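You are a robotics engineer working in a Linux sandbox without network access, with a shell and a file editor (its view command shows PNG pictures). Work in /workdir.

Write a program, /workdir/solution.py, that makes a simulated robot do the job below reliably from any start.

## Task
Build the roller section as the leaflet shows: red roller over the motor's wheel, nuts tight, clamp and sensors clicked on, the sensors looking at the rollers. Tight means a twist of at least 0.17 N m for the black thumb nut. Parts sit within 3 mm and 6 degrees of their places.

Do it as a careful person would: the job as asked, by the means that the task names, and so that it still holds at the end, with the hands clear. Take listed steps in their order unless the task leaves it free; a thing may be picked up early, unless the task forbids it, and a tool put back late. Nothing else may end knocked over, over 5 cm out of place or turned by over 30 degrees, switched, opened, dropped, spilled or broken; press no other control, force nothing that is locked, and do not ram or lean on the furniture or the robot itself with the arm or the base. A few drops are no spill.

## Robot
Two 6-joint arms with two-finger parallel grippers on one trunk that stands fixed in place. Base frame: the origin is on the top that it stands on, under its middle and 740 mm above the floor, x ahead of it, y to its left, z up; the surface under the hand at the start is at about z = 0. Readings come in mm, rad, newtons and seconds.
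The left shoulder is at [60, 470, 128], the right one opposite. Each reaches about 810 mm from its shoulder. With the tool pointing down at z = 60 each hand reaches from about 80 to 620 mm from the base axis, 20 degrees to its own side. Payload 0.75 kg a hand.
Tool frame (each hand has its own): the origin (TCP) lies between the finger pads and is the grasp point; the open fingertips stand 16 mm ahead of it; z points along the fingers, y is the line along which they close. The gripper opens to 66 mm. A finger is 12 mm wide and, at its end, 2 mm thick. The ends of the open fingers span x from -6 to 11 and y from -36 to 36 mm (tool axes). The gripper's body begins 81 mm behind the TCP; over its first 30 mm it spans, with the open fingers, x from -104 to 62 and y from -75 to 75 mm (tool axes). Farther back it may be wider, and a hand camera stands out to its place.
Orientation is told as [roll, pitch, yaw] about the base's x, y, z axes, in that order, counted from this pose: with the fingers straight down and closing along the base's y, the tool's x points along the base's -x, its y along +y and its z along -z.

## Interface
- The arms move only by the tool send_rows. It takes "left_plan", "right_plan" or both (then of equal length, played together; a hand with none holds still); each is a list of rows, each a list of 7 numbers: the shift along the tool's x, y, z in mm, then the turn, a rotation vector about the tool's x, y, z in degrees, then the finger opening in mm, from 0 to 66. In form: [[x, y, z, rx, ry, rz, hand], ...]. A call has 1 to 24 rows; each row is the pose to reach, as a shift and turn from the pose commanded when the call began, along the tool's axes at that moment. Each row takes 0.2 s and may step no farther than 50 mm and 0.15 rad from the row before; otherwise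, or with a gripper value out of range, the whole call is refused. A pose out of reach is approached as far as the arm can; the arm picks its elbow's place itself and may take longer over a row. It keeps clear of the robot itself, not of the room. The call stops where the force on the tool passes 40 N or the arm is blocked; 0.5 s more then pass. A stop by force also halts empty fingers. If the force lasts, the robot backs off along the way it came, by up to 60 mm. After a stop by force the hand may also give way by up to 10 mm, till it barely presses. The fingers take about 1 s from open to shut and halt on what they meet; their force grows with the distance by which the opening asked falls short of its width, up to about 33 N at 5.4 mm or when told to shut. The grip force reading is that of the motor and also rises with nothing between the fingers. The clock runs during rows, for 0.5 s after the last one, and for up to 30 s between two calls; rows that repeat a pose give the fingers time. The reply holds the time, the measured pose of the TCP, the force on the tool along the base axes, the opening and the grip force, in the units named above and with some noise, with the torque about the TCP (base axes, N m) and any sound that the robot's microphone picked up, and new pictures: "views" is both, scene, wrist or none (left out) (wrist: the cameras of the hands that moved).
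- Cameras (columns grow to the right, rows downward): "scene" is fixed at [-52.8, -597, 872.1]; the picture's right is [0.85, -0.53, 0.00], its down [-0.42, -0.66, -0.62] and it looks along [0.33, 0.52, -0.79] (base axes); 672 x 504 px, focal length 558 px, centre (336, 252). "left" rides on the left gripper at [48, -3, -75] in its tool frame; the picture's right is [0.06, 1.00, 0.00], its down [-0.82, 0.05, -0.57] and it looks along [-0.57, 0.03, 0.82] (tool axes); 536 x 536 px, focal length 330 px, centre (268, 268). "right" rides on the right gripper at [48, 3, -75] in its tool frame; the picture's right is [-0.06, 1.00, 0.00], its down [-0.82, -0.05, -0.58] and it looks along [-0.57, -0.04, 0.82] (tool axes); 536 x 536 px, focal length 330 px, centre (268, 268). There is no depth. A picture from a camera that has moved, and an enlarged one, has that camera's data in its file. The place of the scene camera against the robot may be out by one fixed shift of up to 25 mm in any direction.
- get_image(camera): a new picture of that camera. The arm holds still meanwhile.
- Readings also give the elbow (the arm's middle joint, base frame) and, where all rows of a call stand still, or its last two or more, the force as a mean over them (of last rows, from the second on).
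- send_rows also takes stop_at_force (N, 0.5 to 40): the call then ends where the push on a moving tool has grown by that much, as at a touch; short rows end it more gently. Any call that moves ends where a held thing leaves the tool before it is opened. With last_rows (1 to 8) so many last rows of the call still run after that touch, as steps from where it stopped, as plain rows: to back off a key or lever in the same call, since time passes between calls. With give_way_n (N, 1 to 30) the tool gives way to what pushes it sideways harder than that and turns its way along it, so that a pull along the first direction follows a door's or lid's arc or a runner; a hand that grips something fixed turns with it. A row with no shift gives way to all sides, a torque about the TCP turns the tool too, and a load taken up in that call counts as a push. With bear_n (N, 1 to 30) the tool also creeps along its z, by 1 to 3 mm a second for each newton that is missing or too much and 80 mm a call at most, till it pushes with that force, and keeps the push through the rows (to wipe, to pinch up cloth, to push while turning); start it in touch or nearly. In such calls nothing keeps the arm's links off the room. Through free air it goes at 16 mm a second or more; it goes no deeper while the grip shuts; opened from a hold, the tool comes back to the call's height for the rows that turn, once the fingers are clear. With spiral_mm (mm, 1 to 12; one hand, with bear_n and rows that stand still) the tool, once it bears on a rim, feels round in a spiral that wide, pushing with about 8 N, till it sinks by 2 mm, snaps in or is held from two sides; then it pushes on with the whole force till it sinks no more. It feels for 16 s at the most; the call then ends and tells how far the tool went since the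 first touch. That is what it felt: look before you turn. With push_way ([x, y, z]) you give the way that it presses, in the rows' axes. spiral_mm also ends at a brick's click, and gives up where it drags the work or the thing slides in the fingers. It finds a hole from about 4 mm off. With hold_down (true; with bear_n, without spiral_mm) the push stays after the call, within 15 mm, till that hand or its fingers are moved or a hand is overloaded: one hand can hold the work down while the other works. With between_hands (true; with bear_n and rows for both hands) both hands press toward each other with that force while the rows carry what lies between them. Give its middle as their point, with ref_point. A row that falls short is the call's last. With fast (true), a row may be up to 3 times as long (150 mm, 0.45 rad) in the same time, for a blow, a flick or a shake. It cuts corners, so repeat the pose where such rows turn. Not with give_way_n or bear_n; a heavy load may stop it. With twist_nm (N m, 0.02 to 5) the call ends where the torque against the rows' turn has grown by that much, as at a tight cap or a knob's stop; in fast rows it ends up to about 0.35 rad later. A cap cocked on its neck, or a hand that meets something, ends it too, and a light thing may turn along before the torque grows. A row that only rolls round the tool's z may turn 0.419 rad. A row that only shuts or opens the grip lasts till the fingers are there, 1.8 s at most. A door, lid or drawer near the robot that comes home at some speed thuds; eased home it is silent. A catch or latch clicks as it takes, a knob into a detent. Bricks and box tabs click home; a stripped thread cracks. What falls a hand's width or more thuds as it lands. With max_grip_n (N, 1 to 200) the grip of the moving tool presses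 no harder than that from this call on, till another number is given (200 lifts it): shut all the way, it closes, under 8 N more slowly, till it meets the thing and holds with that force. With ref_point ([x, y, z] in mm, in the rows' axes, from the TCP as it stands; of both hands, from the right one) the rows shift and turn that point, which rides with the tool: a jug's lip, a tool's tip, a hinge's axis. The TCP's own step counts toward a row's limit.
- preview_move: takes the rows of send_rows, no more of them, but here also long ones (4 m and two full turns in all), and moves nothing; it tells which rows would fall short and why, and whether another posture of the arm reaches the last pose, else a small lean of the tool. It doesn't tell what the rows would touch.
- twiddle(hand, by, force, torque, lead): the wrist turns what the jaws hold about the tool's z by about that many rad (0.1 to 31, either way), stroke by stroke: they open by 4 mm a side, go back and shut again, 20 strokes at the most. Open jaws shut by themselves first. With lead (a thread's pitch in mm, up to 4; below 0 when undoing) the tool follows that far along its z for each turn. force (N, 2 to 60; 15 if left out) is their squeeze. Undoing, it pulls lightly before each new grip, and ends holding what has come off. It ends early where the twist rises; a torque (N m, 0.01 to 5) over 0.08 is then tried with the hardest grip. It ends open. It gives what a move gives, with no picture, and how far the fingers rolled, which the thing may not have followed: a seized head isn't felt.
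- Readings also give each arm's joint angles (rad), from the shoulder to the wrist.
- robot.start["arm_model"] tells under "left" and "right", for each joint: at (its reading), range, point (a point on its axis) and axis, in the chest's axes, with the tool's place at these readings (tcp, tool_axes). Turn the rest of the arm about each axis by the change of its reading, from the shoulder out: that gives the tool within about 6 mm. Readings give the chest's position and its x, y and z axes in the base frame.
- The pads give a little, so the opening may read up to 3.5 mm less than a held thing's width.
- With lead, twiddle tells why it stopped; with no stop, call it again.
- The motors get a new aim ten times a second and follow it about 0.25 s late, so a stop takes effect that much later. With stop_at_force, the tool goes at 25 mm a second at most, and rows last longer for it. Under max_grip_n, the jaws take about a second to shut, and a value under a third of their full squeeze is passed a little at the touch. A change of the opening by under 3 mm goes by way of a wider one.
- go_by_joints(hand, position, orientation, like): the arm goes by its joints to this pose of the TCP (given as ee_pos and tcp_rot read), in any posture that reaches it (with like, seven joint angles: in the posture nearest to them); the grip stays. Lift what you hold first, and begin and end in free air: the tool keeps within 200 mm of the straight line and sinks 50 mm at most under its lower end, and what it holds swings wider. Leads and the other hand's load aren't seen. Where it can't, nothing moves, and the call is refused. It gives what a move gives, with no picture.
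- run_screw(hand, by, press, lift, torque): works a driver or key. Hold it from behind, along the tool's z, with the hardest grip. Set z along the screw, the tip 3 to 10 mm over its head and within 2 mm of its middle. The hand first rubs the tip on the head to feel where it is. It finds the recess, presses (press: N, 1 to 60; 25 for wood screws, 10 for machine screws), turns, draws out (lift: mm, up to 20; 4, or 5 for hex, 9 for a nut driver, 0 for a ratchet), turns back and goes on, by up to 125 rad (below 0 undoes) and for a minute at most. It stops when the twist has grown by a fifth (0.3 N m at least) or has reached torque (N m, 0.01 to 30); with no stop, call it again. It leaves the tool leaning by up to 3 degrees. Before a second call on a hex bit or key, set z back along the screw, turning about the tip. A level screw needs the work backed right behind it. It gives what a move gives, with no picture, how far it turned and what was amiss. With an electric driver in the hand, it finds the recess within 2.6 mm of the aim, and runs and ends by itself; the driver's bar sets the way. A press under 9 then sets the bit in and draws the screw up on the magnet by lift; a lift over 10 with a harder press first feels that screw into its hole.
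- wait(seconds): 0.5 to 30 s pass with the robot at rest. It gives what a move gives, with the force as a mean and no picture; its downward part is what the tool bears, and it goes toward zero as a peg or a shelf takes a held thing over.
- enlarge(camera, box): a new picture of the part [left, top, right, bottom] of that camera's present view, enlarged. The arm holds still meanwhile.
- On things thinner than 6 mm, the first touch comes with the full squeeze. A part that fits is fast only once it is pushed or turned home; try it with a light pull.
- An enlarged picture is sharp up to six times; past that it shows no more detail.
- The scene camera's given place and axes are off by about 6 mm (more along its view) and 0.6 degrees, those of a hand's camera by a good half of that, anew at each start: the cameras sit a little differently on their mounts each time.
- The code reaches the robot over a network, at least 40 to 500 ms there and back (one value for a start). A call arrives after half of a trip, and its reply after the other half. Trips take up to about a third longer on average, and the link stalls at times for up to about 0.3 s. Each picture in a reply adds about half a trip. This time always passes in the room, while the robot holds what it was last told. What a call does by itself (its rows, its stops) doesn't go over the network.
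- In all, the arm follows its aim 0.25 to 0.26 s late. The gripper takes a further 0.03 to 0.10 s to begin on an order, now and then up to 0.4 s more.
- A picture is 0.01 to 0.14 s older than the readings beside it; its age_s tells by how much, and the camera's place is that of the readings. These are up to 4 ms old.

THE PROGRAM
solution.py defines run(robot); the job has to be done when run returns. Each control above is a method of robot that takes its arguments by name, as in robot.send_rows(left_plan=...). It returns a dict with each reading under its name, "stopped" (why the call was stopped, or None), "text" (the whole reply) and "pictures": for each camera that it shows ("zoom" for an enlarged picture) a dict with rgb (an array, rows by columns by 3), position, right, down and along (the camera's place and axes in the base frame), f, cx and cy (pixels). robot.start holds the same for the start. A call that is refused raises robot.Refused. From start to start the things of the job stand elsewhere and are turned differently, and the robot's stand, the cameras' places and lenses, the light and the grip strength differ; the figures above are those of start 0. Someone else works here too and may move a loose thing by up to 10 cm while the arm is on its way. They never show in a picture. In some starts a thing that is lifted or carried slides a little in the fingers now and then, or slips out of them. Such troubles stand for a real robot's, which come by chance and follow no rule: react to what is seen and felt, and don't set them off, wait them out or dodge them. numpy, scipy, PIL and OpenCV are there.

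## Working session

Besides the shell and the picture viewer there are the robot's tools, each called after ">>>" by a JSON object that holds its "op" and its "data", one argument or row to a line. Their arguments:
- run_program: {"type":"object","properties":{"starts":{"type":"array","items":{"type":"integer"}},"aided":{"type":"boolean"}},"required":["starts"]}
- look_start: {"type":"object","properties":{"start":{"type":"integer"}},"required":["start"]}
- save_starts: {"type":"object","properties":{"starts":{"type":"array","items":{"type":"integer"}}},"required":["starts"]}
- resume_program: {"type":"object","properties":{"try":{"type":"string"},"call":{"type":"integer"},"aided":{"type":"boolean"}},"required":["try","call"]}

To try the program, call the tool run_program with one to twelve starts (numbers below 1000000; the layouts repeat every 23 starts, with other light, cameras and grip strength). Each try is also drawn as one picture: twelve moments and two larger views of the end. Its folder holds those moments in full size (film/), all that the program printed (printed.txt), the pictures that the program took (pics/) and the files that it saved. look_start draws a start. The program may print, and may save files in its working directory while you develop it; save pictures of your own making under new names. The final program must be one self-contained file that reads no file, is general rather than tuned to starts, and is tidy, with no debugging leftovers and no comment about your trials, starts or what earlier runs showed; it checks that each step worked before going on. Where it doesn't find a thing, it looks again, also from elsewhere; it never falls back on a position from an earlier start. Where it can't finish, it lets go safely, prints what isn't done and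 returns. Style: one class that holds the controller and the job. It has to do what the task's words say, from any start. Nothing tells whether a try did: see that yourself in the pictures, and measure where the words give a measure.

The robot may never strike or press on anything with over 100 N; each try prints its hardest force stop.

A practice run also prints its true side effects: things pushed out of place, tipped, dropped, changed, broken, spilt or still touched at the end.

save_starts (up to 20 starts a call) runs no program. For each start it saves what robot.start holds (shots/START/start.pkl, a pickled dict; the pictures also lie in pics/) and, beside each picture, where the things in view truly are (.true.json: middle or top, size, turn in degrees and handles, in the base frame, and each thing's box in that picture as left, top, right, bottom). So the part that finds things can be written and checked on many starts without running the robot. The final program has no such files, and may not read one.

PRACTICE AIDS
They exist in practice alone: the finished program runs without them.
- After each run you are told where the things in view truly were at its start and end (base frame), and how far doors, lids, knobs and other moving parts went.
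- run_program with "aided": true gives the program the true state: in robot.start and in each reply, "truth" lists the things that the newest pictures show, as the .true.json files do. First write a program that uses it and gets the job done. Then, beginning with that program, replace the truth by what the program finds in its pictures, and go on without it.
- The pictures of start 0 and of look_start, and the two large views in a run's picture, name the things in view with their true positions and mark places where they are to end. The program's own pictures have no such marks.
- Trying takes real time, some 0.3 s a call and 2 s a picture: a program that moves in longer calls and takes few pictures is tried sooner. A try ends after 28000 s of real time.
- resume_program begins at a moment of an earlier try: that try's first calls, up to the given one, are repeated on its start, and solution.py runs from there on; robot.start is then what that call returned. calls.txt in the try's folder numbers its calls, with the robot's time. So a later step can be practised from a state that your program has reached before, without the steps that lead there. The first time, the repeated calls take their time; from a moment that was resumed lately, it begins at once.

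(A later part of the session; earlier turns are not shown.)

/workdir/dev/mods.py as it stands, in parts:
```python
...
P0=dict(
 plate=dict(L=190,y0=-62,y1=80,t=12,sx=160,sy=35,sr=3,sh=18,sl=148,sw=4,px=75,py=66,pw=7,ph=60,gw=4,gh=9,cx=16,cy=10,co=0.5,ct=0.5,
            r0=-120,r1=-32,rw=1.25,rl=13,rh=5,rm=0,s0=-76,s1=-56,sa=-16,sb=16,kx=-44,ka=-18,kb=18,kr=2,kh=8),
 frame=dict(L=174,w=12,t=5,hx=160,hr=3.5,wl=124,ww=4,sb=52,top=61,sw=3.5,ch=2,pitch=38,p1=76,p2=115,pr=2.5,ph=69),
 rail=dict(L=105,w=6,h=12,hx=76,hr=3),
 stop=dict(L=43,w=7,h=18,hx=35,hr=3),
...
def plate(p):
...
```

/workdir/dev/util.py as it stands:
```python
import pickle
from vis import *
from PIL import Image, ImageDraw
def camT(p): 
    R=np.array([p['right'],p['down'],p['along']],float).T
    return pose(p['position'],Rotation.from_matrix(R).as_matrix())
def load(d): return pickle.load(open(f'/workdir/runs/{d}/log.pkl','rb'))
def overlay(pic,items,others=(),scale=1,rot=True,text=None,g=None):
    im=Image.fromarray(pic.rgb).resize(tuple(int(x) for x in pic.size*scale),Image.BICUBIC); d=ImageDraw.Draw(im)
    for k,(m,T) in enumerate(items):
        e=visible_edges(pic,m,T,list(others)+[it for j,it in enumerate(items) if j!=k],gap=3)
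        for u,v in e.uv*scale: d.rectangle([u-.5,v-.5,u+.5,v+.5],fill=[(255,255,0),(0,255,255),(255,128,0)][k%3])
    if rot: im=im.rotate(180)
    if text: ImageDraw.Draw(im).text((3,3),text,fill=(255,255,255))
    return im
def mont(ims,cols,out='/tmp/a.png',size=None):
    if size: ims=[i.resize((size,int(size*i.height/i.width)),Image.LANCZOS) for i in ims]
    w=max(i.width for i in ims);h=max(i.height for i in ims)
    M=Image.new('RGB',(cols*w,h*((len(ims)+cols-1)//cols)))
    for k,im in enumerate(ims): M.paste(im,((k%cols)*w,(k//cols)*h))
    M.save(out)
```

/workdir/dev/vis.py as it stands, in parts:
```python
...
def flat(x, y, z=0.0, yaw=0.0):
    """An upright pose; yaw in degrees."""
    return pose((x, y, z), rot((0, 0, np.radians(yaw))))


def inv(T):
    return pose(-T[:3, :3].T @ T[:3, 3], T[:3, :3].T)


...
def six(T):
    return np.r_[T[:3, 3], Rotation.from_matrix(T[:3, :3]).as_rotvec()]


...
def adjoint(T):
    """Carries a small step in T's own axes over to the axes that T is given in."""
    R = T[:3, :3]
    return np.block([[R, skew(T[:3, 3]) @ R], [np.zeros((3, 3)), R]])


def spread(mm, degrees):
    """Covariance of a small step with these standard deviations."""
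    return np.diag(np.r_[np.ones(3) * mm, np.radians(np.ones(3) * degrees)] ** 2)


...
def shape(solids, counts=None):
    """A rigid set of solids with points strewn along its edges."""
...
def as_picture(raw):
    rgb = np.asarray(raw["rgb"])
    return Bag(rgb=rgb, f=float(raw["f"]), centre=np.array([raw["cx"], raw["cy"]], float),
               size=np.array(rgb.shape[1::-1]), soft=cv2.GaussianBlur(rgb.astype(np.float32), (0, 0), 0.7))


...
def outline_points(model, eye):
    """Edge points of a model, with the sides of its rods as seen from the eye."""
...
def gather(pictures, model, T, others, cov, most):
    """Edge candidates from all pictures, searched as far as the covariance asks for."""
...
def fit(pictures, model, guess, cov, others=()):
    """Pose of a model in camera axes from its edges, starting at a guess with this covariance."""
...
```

View /tmp/a.png

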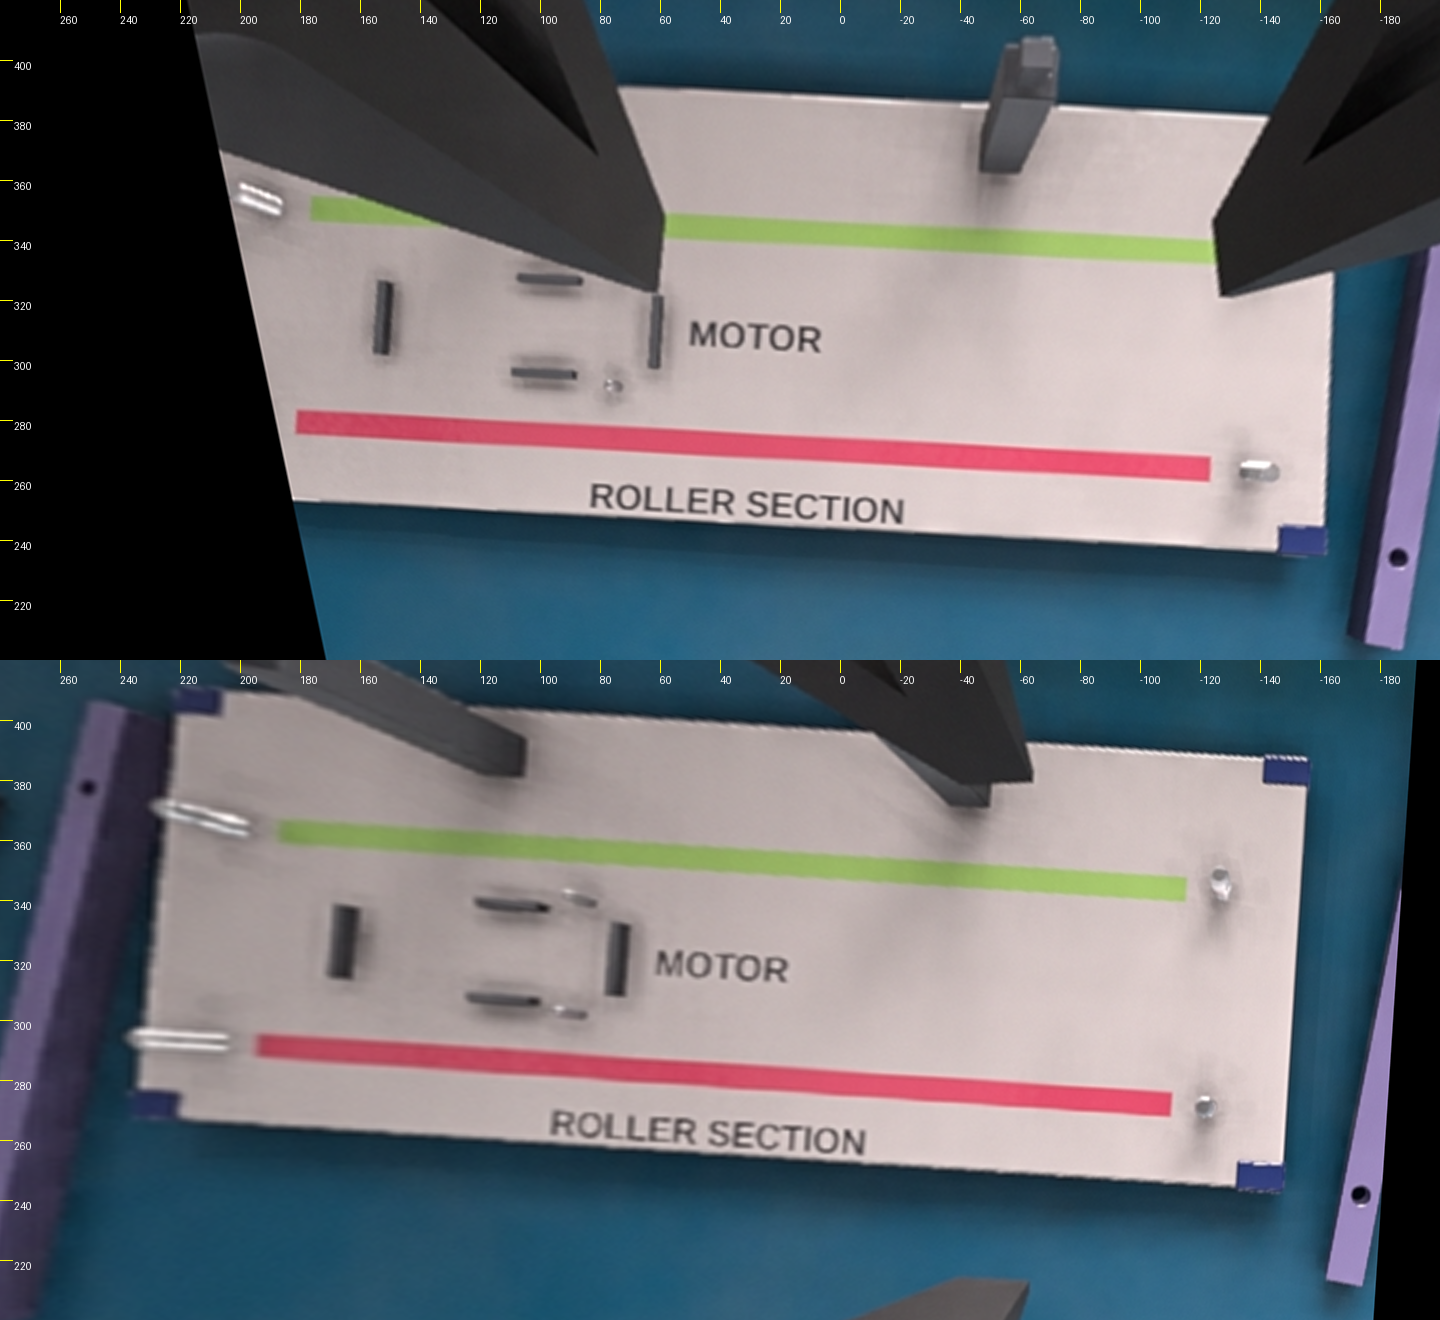

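```bash
cd /workdir/dev; cat > bundle.py <<'EOF'
from util import *
from mods import *
import time
def bundle(make,P,views,free,sig=1.5,iters=5,others=lambda v:(),cov0=spread(1.0,0.4),focal=False,verbose=True):
    """views: list of Bag(pics,T). refines P (dict) and v.T"""
    P=dict(P); P00=dict(P); fs=0.
    for it in range(iters):
        m=shape(make(P)); mp={}
        for k in free:
            Q=dict(P); Q[k]+=0.01; mp[k]=shape(make(Q),m.counts)
        n=len(free)+1; H=np.zeros((n,n)); b=np.zeros(n); res=[]
        for v in views:
            r=fit(v.pics,m,v.T,cov0,others(v)); v.T=r.T; v.sup=r.support
            g=gather(v.pics,m,v.T,others(v),spread(0.8 if it<2 else .3,0.1),20)
            if g is None: continue
            Jp=[]
            for e in g.parts:
                eye=inv(v.T)[:3,3]; J=np.zeros((len(e.uv),n))
                for j,k in enumerate(free):
                    pts=outline_points(mp[k],eye)[0]
                    if len(pts)!=len(outline_points(m,eye)[0]): continue
                    J[:,j]=((pts[e.index]-e.points)/0.01*e.slopes[:,:3]).sum(1)
                J[:,-1]=((e.uv-e.picture.centre)*e.across).sum(1)*0.01
                Jp.append(J)
            Jp=np.vstack(Jp)
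            tol=g.blur*np.geomspace(6,1.5,iters)[it]
            bel=g.quality*np.exp(-.5*(g.offset/tol[:,None])**2); tot=bel.sum(1)
            k=bel.argmax(1); miss=g.offset[np.arange(len(k)),k]
            w=tot/(tot+.15)/g.blur**2*0.2
            A=np.c_[Jp,g.slopes]; N=A.T@(A*w[:,None]); y=A.T@(w*miss)
            N[n:,n:]+=np.linalg.inv(spread(5,3))
            K=N[:n,n:]@np.linalg.inv(N[n:,n:])
            H+=N[:n,:n]-K@N[n:,:n]; b+=y[:n]-K@y[n:]
            res.append(np.sqrt((w*miss**2).sum()/w.sum()))
        pri=np.r_[np.full(n-1,1/sig**2),1e-2 if focal else 1e8]
        C=np.linalg.inv(H+np.diag(pri)); d=C@(b-pri*np.r_[[P[k]-P00[k] for k in free],0])
        for j,k in enumerate(free): P[k]+=d[j]
        if focal:
            fs+=d[-1]
            for v in views:
                for p in v.pics: p.f*=1+0.01*d[-1]
        if verbose: print(it,'rms',np.round(np.mean(res),2),'support',np.round([v.sup for v in views],2),'focal%',round(fs,2))
    print(' '.join(f'{k}={P[k]:.2f}±{np.sqrt(C[j,j]):.2f}' for j,k in enumerate(free)), 'f±',np.sqrt(C[-1,-1]).round(2))
    return P
def groups(L):
    G=[]
    for e in L:
        if e['tag'].endswith('_z') or e['tag'].endswith('_t'): G[-1].pics.append(as_picture(e['pic']))
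        else: G.append(Bag(tag=e['tag'],hand=e['hand'],read=e['read'],C=camT(e['pic']),pics=[as_picture(e['pic'])]))
    return G
def allviews(): return groups(load('005_start0'))+groups(load('006_start0'))
EOF
cat > t2.py <<'EOF'
from bundle import *
G=allviews()
P=dict(P0['plate'],L=188,y0=-60,sl=150,r0=-122,r1=-33,s0=-78,s1=-58,kx=-46,cx=14.5,cy=8,px=78,py=64,rl=12)
m=shape(plate(P)); W=flat(310,35,12,-93)
V=[v for v in G if v.tag[:4] in('plat','nest','post','stud','rail') or v.tag=='fing66']
for v in V:
    t=time.time()
    C=adjoint(inv(W)@v.C); cov=C@spread(7,2.5)@C.T
    r=fit(v.pics[:1],m,inv(v.C)@W,cov); r=fit(v.pics,m,r.T,r.cov*4+spread(.5,.2)); v.T=r.T
    print(v.tag,v.hand,round(r.support,2),r.count,np.round(six(v.C@v.T)[:3],1),np.round(Rotation.from_matrix((v.C@v.T)[:3,:3]).as_euler('zyx',degrees=True),1),round(time.time()-t,2))
mont([overlay(v.pics[0],[(m,v.T)],text=v.tag) for v in V],4,size=400)
pickle.dump([v.T for v in V],open('plateT.pkl','wb'))
EOF
python3 t2.py
```

```text
plate0 right 0.75 2779 [307.1  29.5  19.7] [-93.    1.1  -0.5] 0.9
plate1 right 0.71 2037 [310.9  30.9  17.7] [-93.4   0.8   0.1] 0.57
plate2 right 0.82 2380 [316.6  32.8  18.5] [-93.8   1.7  -0.2] 0.61
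rail right 0.86 1088 [320.7  39.9  18.9] [-93.8   1.3   0. ] 0.35
rail right 0.91 895 [317.8  43.4  23.2] [-92.6   3.1   0.7] 0.3
nest left 0.84 1874 [295.6  34.9  19.5] [-92.    1.4  -2. ] 0.55
nest left 0.64 1452 [295.8  45.2   2.9] [-91.7   1.6   1.4] 0.45
nest left 0.88 1543 [311.   39.5  20.3] [-90.2  -1.8  -1.1] 0.42
nest left 0.88 2169 [297.2  41.   15.1] [-92.3   1.5  -0.9] 0.54
post left 0.92 1108 [295.1  36.5  19.8] [-92.3   1.1  -2.3] 0.39
post left 0.77 585 [297.   46.3   3.1] [-91.3   1.6   1.7] 0.31
post left 0.9 1373 [312.9  39.1  19.1] [-90.1  -2.2  -1.2] 0.47
stud left 0.7 1322 [294.3  41.1  16. ] [-92.    1.5  -1. ] 0.47
stud left 0.68 1064 [289.5  46.    6.5] [-91.6   1.9   1.4] 0.37
fing66 left 0.9 1598 [302.5  41.7  14.2] [-92.3   1.2  -0.7] 0.42
```

View /tmp/a.png

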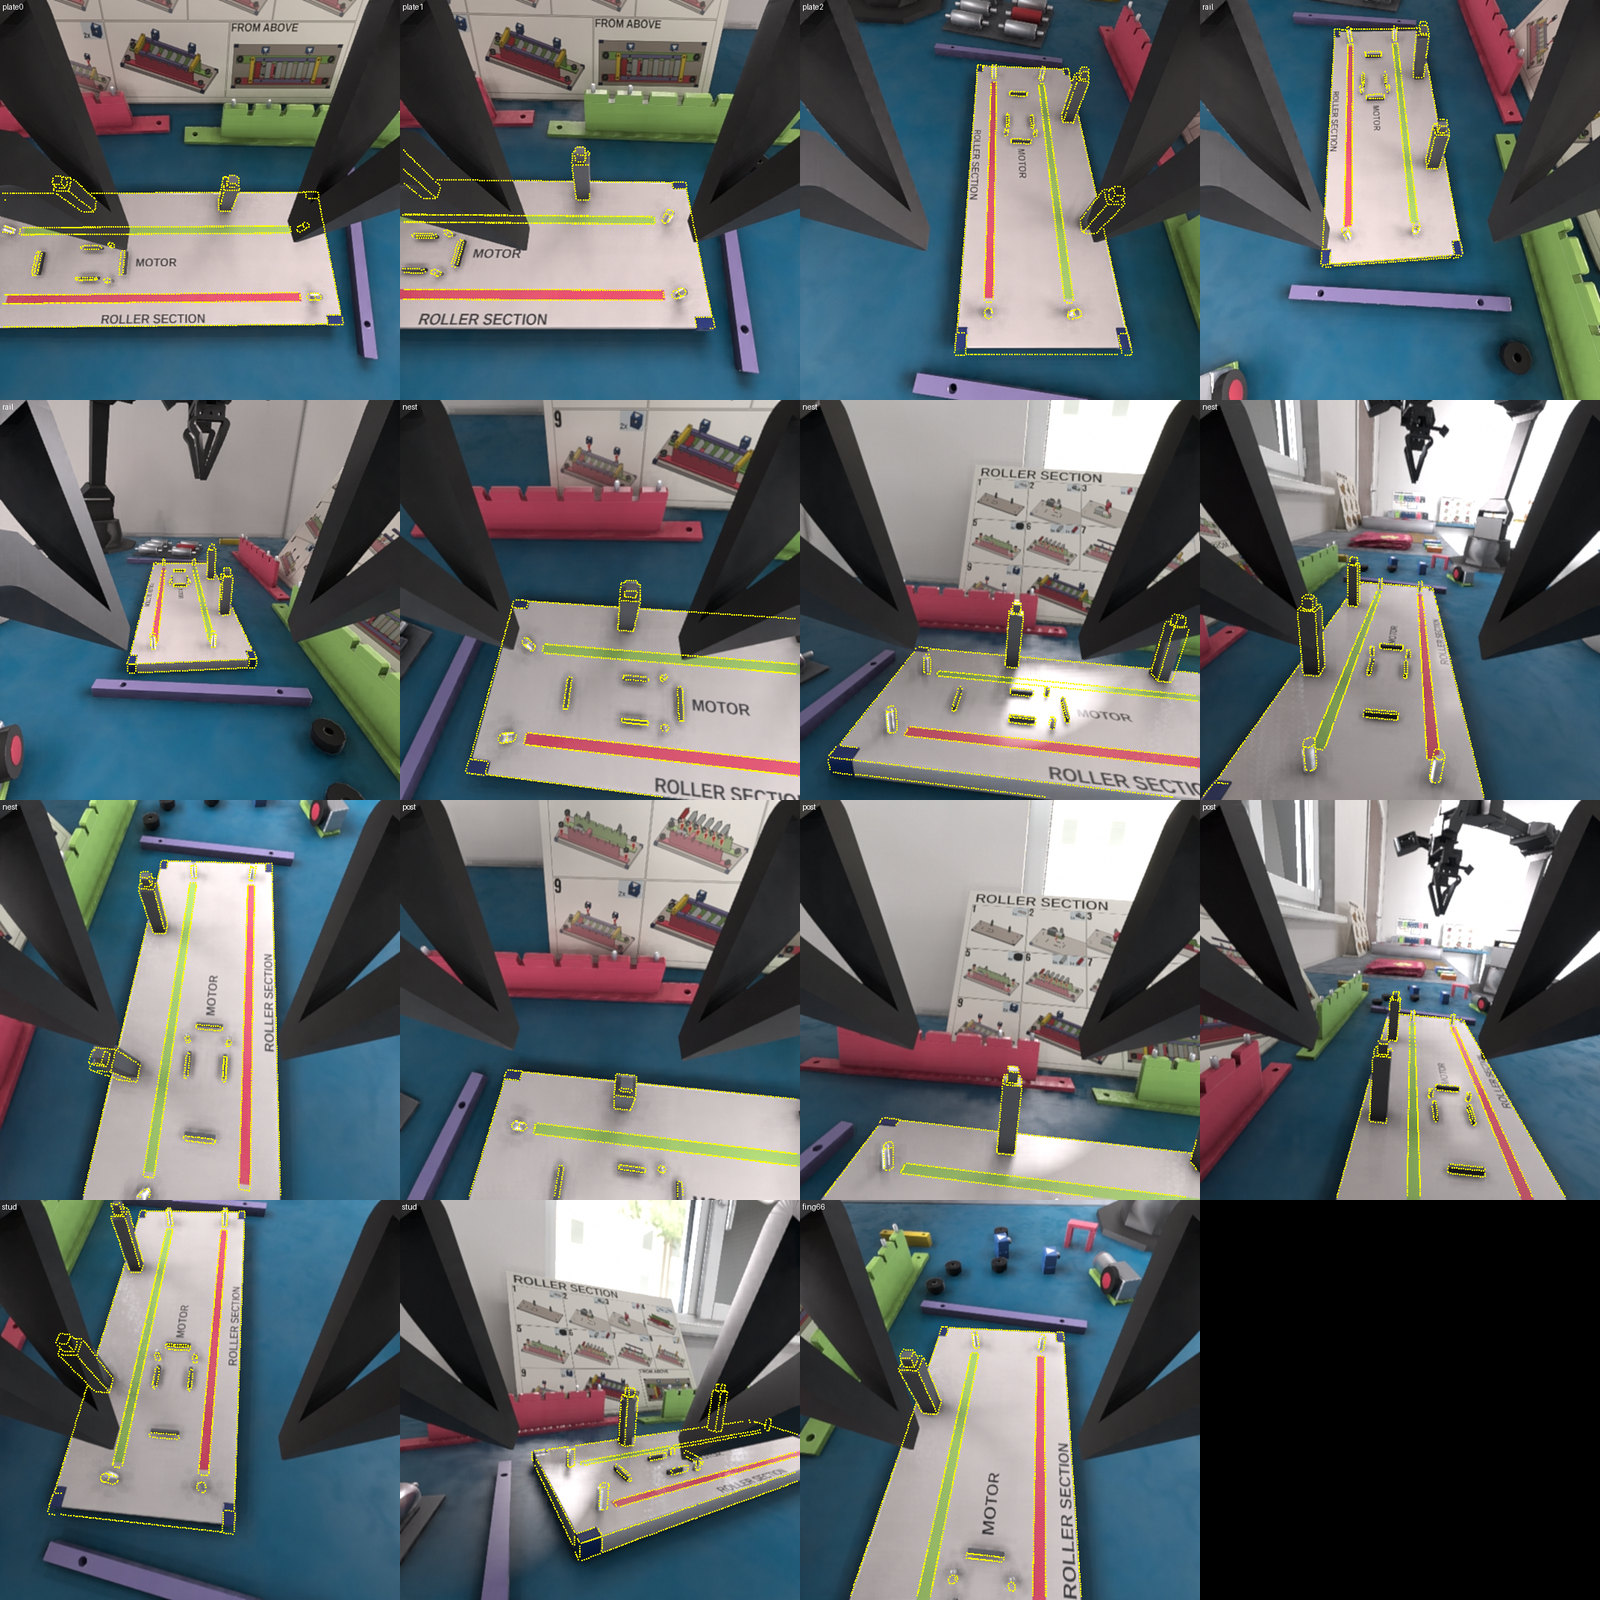

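```bash
cd /workdir/dev; cat > t3.py <<'EOF'
from bundle import *
G=allviews()
P=dict(P0['plate'],L=188,y0=-60,sl=150,r0=-122,r1=-33,s0=-78,s1=-58,kx=-46,cx=14.5,cy=8,px=78,py=64,rl=12)
V=[v for v in G if v.tag[:4] in('plat','nest','post','stud','rail') or v.tag=='fing66']
for v,T in zip(V,pickle.load(open('plateT.pkl','rb'))): v.T=T
free=[k for k in P if k!='sx']
P=bundle(plate,P,V,free,iters=6,focal=True)
P=bundle(plate,P,V,free,iters=3,focal=True)
m=shape(plate(P))
pickle.dump([v.T for v in V],open('plateT.pkl','wb'))
mont([overlay(v.pics[1],[(m,v.T)],text=v.tag) for v in V[5:14]],3)
EOF
python3 t3.py
```

```text
0 rms 1.16 support [0.75 0.71 0.82 0.86 0.91 0.84 0.65 0.88 0.88 0.92 0.77 0.9  0.71 0.69
 0.89] focal% -0.8
1 rms 0.81 support [0.77 0.75 0.85 0.92 0.94 0.93 0.76 0.92 0.95 0.96 0.76 0.94 0.74 0.66
 0.93] focal% -0.86
2 rms 0.64 support [0.78 0.76 0.85 0.92 0.94 0.94 0.79 0.94 0.98 0.97 0.77 0.95 0.89 0.74
 0.93] focal% -0.83
3 rms 0.51 support [0.79 0.78 0.92 0.93 0.94 0.94 0.8  0.94 0.98 0.97 0.77 0.97 0.91 0.8
 0.93] focal% -0.62
4 rms 0.41 support [0.81 0.79 0.94 0.94 0.95 0.94 0.8  0.95 0.99 0.97 0.77 0.97 0.91 0.83
 0.94] focal% -0.54
5 rms 0.35 support [0.82 0.79 0.94 0.94 0.95 0.94 0.8  0.95 0.98 0.97 0.77 0.97 0.92 0.83
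 0.95] focal% -0.52
L=185.77±0.05 y0=-60.35±0.03 y1=80.22±0.04 t=13.01±0.05 sy=35.19±0.01 sr=2.33±0.03 sh=16.89±0.09 sl=148.79±0.05 sw=4.02±0.01 px=76.42±0.04 py=64.42±0.03 pw=6.82±0.01 ph=58.18±0.06 gw=3.79±0.03 gh=9.94±0.08 cx=14.41±0.06 cy=8.07±0.04 co=0.92±0.03 ct=0.68±0.05 r0=-120.82±0.05 r1=-32.01±0.04 rw=1.32±0.01 rl=11.85±0.04 rh=4.66±0.04 rm=-0.10±0.04 s0=-77.30±0.08 s1=-57.58±0.09 sa=-15.48±0.03 sb=15.14±0.03 kx=-44.51±0.07 ka=-18.46±0.08 kb=18.06±0.07 kr=1.80±0.04 kh=7.09±0.14 f± 0.08
0 rms 0.74 support [0.82 0.79 0.94 0.94 0.95 0.94 0.8  0.95 0.98 0.96 0.77 0.97 0.92 0.83
 0.95] focal% 0.06
1 rms 0.49 support [0.82 0.79 0.94 0.94 0.95 0.94 0.8  0.95 0.98 0.97 0.77 0.97 0.91 0.83
 0.95] focal% 0.07
2 rms 0.35 support [0.82 0.79 0.94 0.94 0.95 0.94 0.8  0.95 0.99 0.97 0.77 0.97 0.91 0.83
 0.95] focal% 0.03
L=184.91±0.05 y0=-60.07±0.02 y1=79.86±0.03 t=13.00±0.05 sy=35.02±0.01 sr=2.27±0.02 sh=16.88±0.08 sl=148.10±0.05 sw=4.00±0.01 px=76.05±0.04 py=64.12±0.03 pw=6.79±0.01 ph=57.91±0.06 gw=3.78±0.03 gh=9.89±0.08 cx=14.37±0.06 cy=8.03±0.04 co=0.92±0.03 ct=0.64±0.06 r0=-120.25±0.04 r1=-31.85±0.04 rw=1.32±0.01 rl=11.80±0.04 rh=4.64±0.04 rm=-0.09±0.04 s0=-76.94±0.08 s1=-57.30±0.09 sa=-15.41±0.03 sb=15.07±0.03 kx=-44.28±0.07 ka=-18.34±0.08 kb=17.97±0.07 kr=1.78±0.04 kh=7.03±0.14 f± 0.08
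```

View /tmp/a.png

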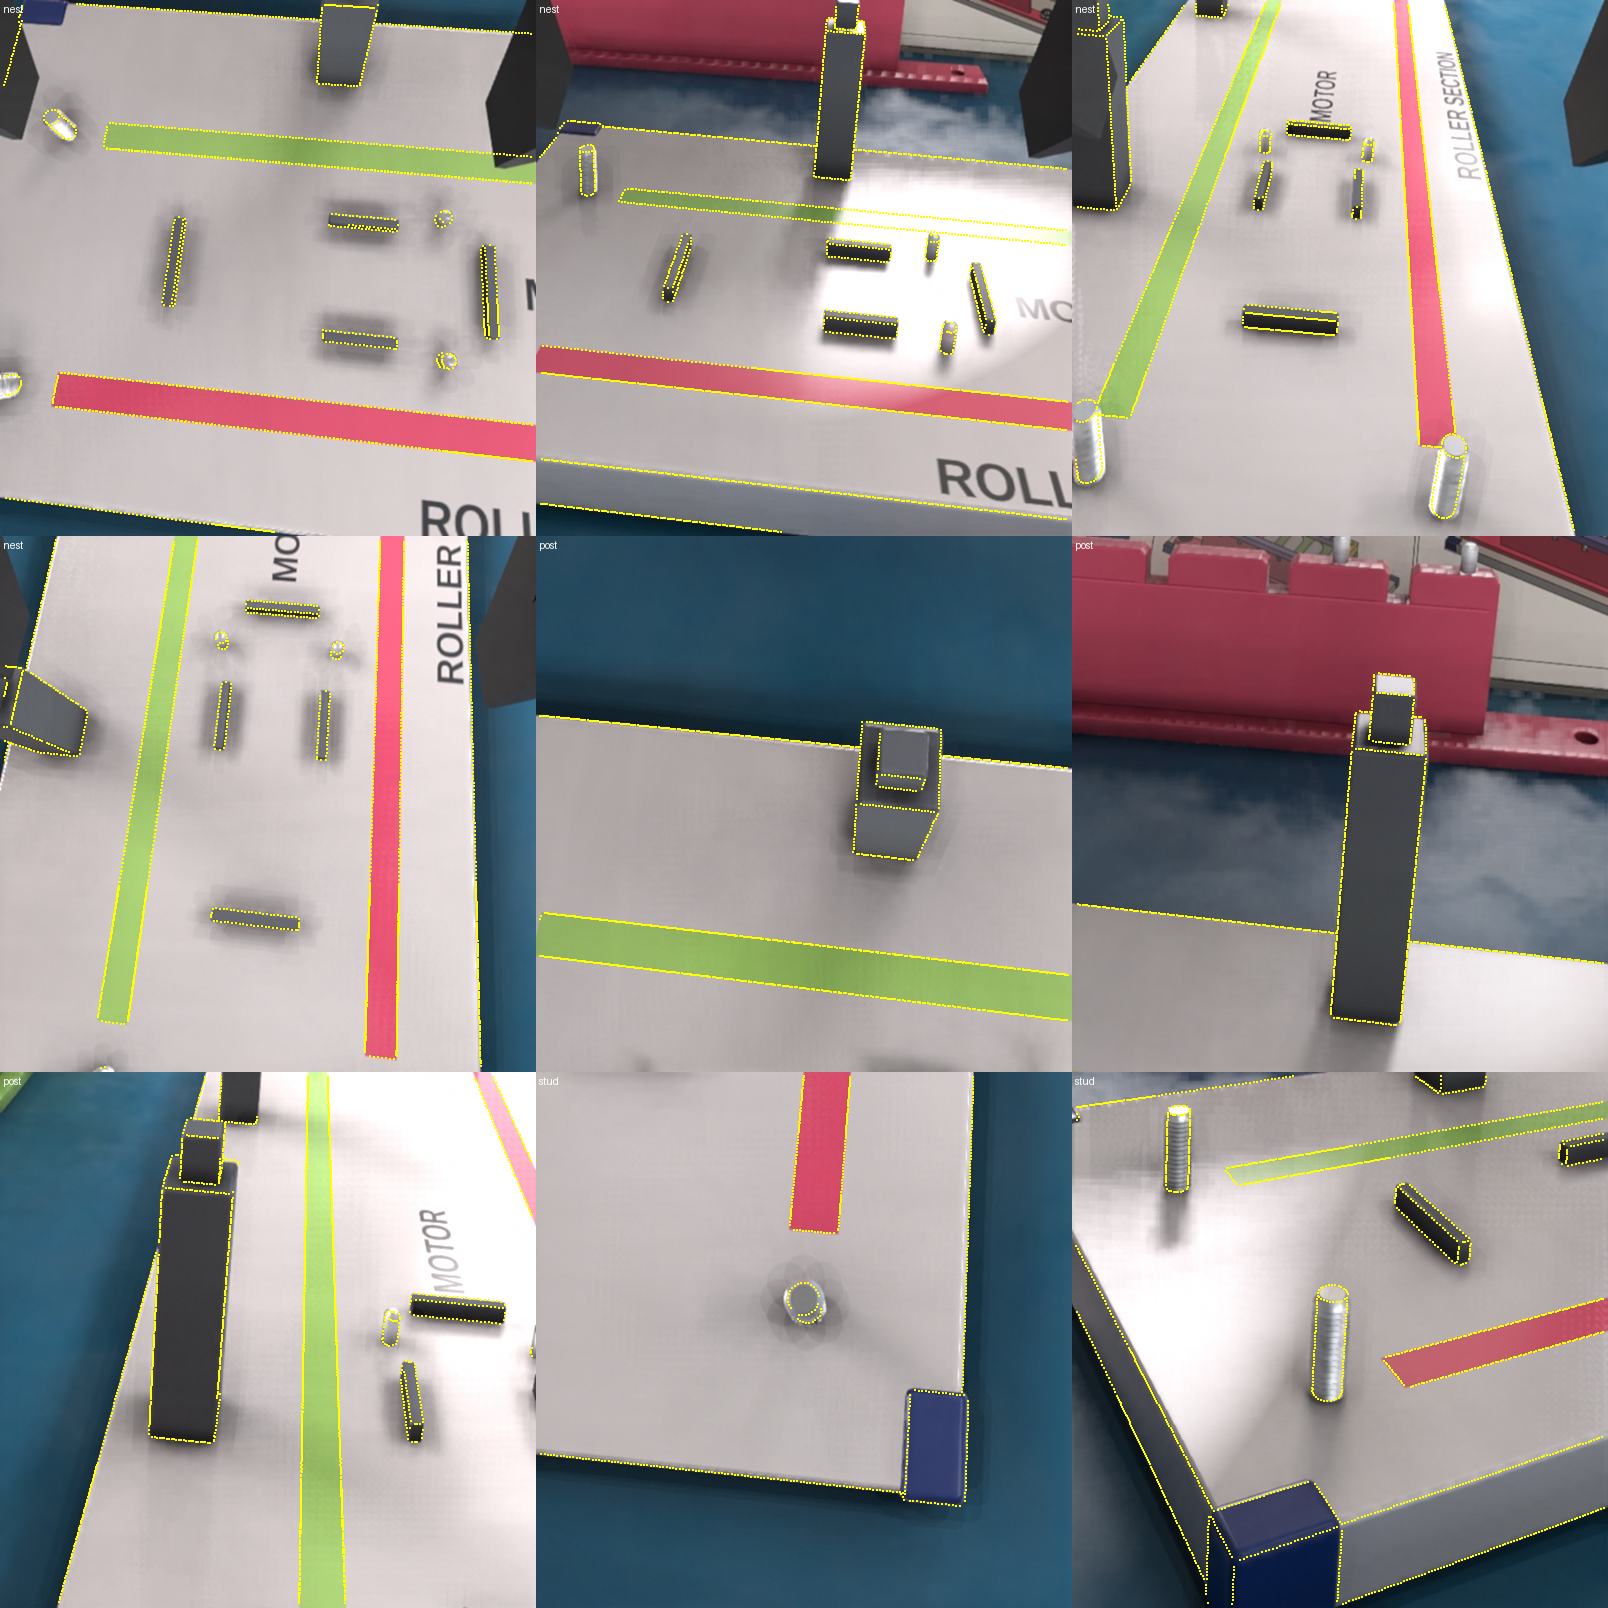

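```bash
cd /workdir/dev; cat > t4.py <<'EOF'
from bundle import *
import sys
G=allviews()
for v in G:
    for p in v.pics: p.f*=0.995
def do(name,W,tags,fixed,P=None,skip=()):
    P=P or dict(P0[name]); m=shape(MAKE[name](P))
    V=[Bag(**vars(v)) for v in G if v.tag in tags]
    V=[v for k,v in enumerate(V) if k not in skip]
    for v in V:
        Cw=adjoint(inv(W)@v.C); cov=Cw@spread(5,2.0)@Cw.T
        r=fit(v.pics[:1],m,inv(v.C)@W,cov+spread(3,.1)); r=fit(v.pics,m,r.T,r.cov*4+spread(1,.5)); v.T=r.T
        print(v.tag,v.hand,round(r.support,2),r.count,np.round(six(v.C@v.T)[:3],1),np.round(Rotation.from_matrix((v.C@v.T)[:3,:3]).as_euler('zyx',degrees=True),1))
    free=[k for k in P if k not in fixed]
    P=bundle(MAKE[name],P,V,free,iters=6,verbose=False,cov0=spread(1.5,1))
    P=bundle(MAKE[name],P,V,free,iters=4,verbose=False,cov0=spread(1.5,1))
    m=shape(MAKE[name](P))
    print([round(float(v.sup),2) for v in V])
    return [overlay(v.pics[-1],[(m,v.T)],text=v.tag) for v in V]
ims=[]
ims+=do('motor',flat(176,-264,0,-73)@flat(0,-4),['motor'],['x0','x1'])
ims+=do('clamp',flat(208,-378,0,-110),['clamp'],['L'])
mont(ims,3,'/tmp/a.png')
ims=do('frame',flat(471,-161,0,-92),['frameend','framemid'],['L'])
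ims+=do('rail',flat(320,-181,0,-7),['rail'],['L'])
ims+=do('stop',flat(503,-376,0,-95),['stop'],['L'])
ims+=do('roller',flat(329,386,15,-105),['roller'],['al'])
ims+=do('nut',flat(401,-285,0,60),['nut'],['r'])
mont(ims,4,'/tmp/b.png',size=400)
EOF
python3 t4.py
```

```text
motor right 0.63 475 [ 170.7 -271.1    2.5] [-76.   -0.9  -1.4]
motor right 0.72 582 [ 175.7 -274.9    1.3] [-76.5   0.4   1.8]
motor right 0.81 611 [ 171.8 -263.9    1. ] [-75.1   4.    1.2]
motor right 0.69 646 [ 169.2 -263.     4.7] [-75.3   2.5  -1.6]
motor right 0.56 670 [ 168.1 -268.1    4.3] [-75.8   0.3  -1.3]
w=13.17±0.03 t=4.53±0.06 g0=-39.73±0.06 g1=3.54±0.06 gw=11.21±0.02 gh=32.40±0.11 cz=16.91±0.09 cr=12.01±0.02 c1=35.70±0.06 c2=40.75±0.05 wx=-19.09±0.06 wz=22.30±0.11 wr=16.63±0.03 w0=14.40±0.04 w1=21.53±0.04 hr=9.06±0.05 f± 0.0
w=13.19±0.03 t=4.51±0.06 g0=-39.73±0.06 g1=3.52±0.06 gw=11.21±0.02 gh=32.32±0.11 cz=16.85±0.09 cr=12.01±0.02 c1=35.68±0.06 c2=40.73±0.05 wx=-19.08±0.06 wz=22.25±0.11 wr=16.63±0.03 w0=14.45±0.04 w1=21.53±0.04 hr=9.05±0.05 f± 0.0
[0.75, 0.81, 0.89, 0.92, 0.81]
clamp right 0.57 257 [ 197.4 -382.4    8. ] [-114.     0.2   -0.9]
clamp right 0.59 255 [ 197.2 -382.4    7.8] [-1.141e+02  1.000e-01 -8.000e-01]
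clamp right 0.74 312 [ 211.7 -375.7    4. ] [-112.2    2.4    1.9]
clamp right 0.94 299 [ 209.6 -372.8    3.8] [-112.9    2.5    0.5]
w=7.93±0.03 h=34.99±0.12 t=4.25±0.05 inner=14.03±0.03 f± 0.0
w=7.93±0.03 h=34.99±0.12 t=4.25±0.05 inner=14.02±0.03 f± 0.0
[0.59, 0.61, 0.98, 0.98]
frameend right 0.81 340 [ 474.6 -165.4    8.5] [-95.2   1.9   0.6]
frameend right 0.61 492 [ 479.6 -173.1    2. ] [-95.6  -0.4   2.1]
frameend right 0.8 412 [ 477.9 -159.6   13.6] [-94.1  -0.6   2.7]
framemid right 0.45 475 [ 471.3 -166.4    8.7] [-94.8   0.8   1.1]
framemid right 0.55 547 [ 473.  -172.1   -3.7] [-95.6   0.2   2.1]
w=11.89±0.03 t=5.37±0.05 hx=160.29±0.09 hr=3.63±0.05 wl=125.90±0.12 ww=3.75±0.03 sb=49.36±0.16 top=60.34±0.16 sw=3.50±0.06 ch=1.95±0.17 pitch=37.91±0.05 p1=75.83±0.15 p2=115.78±0.16 pr=2.41±0.05 ph=69.80±0.19 f± 0.0
w=11.90±0.03 t=5.37±0.05 hx=160.29±0.09 hr=3.63±0.05 wl=125.92±0.12 ww=3.75±0.03 sb=49.32±0.16 top=60.30±0.15 sw=3.50±0.06 ch=1.96±0.17 pitch=37.92±0.05 p1=75.87±0.15 p2=115.79±0.16 pr=2.39±0.05 ph=69.88±0.20 f± 0.0
[0.82, 0.78, 0.87, 0.44, 0.75]
rail right 0.99 244 [ 320.5 -184.9    3.6] [-11.1   1.2   0. ]
rail right 0.99 410 [ 321.4 -179.7    3.8] [-10.    2.9   2.2]
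w=6.07±0.08 h=11.87±0.20 hx=76.06±0.12 hr=3.02±0.07 f± 0.0
w=6.08±0.08 h=11.85±0.20 hx=76.06±0.12 hr=3.02±0.07 f± 0.0
[0.99, 0.99]
stop right 0.83 404 [ 501.7 -379.3    2.5] [-98.7   1.9  -0.5]
stop right 0.7 323 [ 503.2 -385.    -2.8] [-98.8   1.3   2.3]
stop right 0.81 360 [ 507.6 -372.9    3.1] [-98.7   1.6   3.1]
w=7.02±0.02 h=17.51±0.08 hx=35.08±0.06 hr=3.27±0.04 f± 0.0
w=7.02±0.02 h=17.51±0.08 hx=35.13±0.06 hr=3.26±0.04 f± 0.0
[0.87, 0.7, 0.79]
roller left 0.72 315 [327.8 385.2  12.8] [-107.5    3.1    0.8]
roller left 0.58 326 [337.3 385.   15.9] [-106.8   -2.3   -0.6]
roller left 0.74 174 [328.2 387.9  12. ] [-106.3    2.3    1.3]
r=11.00±0.03 L=26.78±0.06 cr=4.90±0.06 cl=29.86±0.07 ar=2.81±0.04 f± 0.0
r=11.01±0.03 L=26.78±0.06 cr=4.94±0.06 cl=29.84±0.07 ar=2.82±0.04 f± 0.0
[0.92, 0.8, 0.86]
nut right 0.96 156 [ 402.1 -288.1    2.1] [55.9  1.   0. ]
nut right 0.76 141 [ 409.  -277.    -1.8] [58.4  2.9  3. ]
z0=4.24±0.78 h=14.56±0.78 br=6.84±0.97 hr=3.30±1.50 f± 0.0
z0=4.31±0.78 h=14.32±0.78 br=6.70±0.99 hr=3.30±1.50 f± 0.0
[0.96, 0.94]
```

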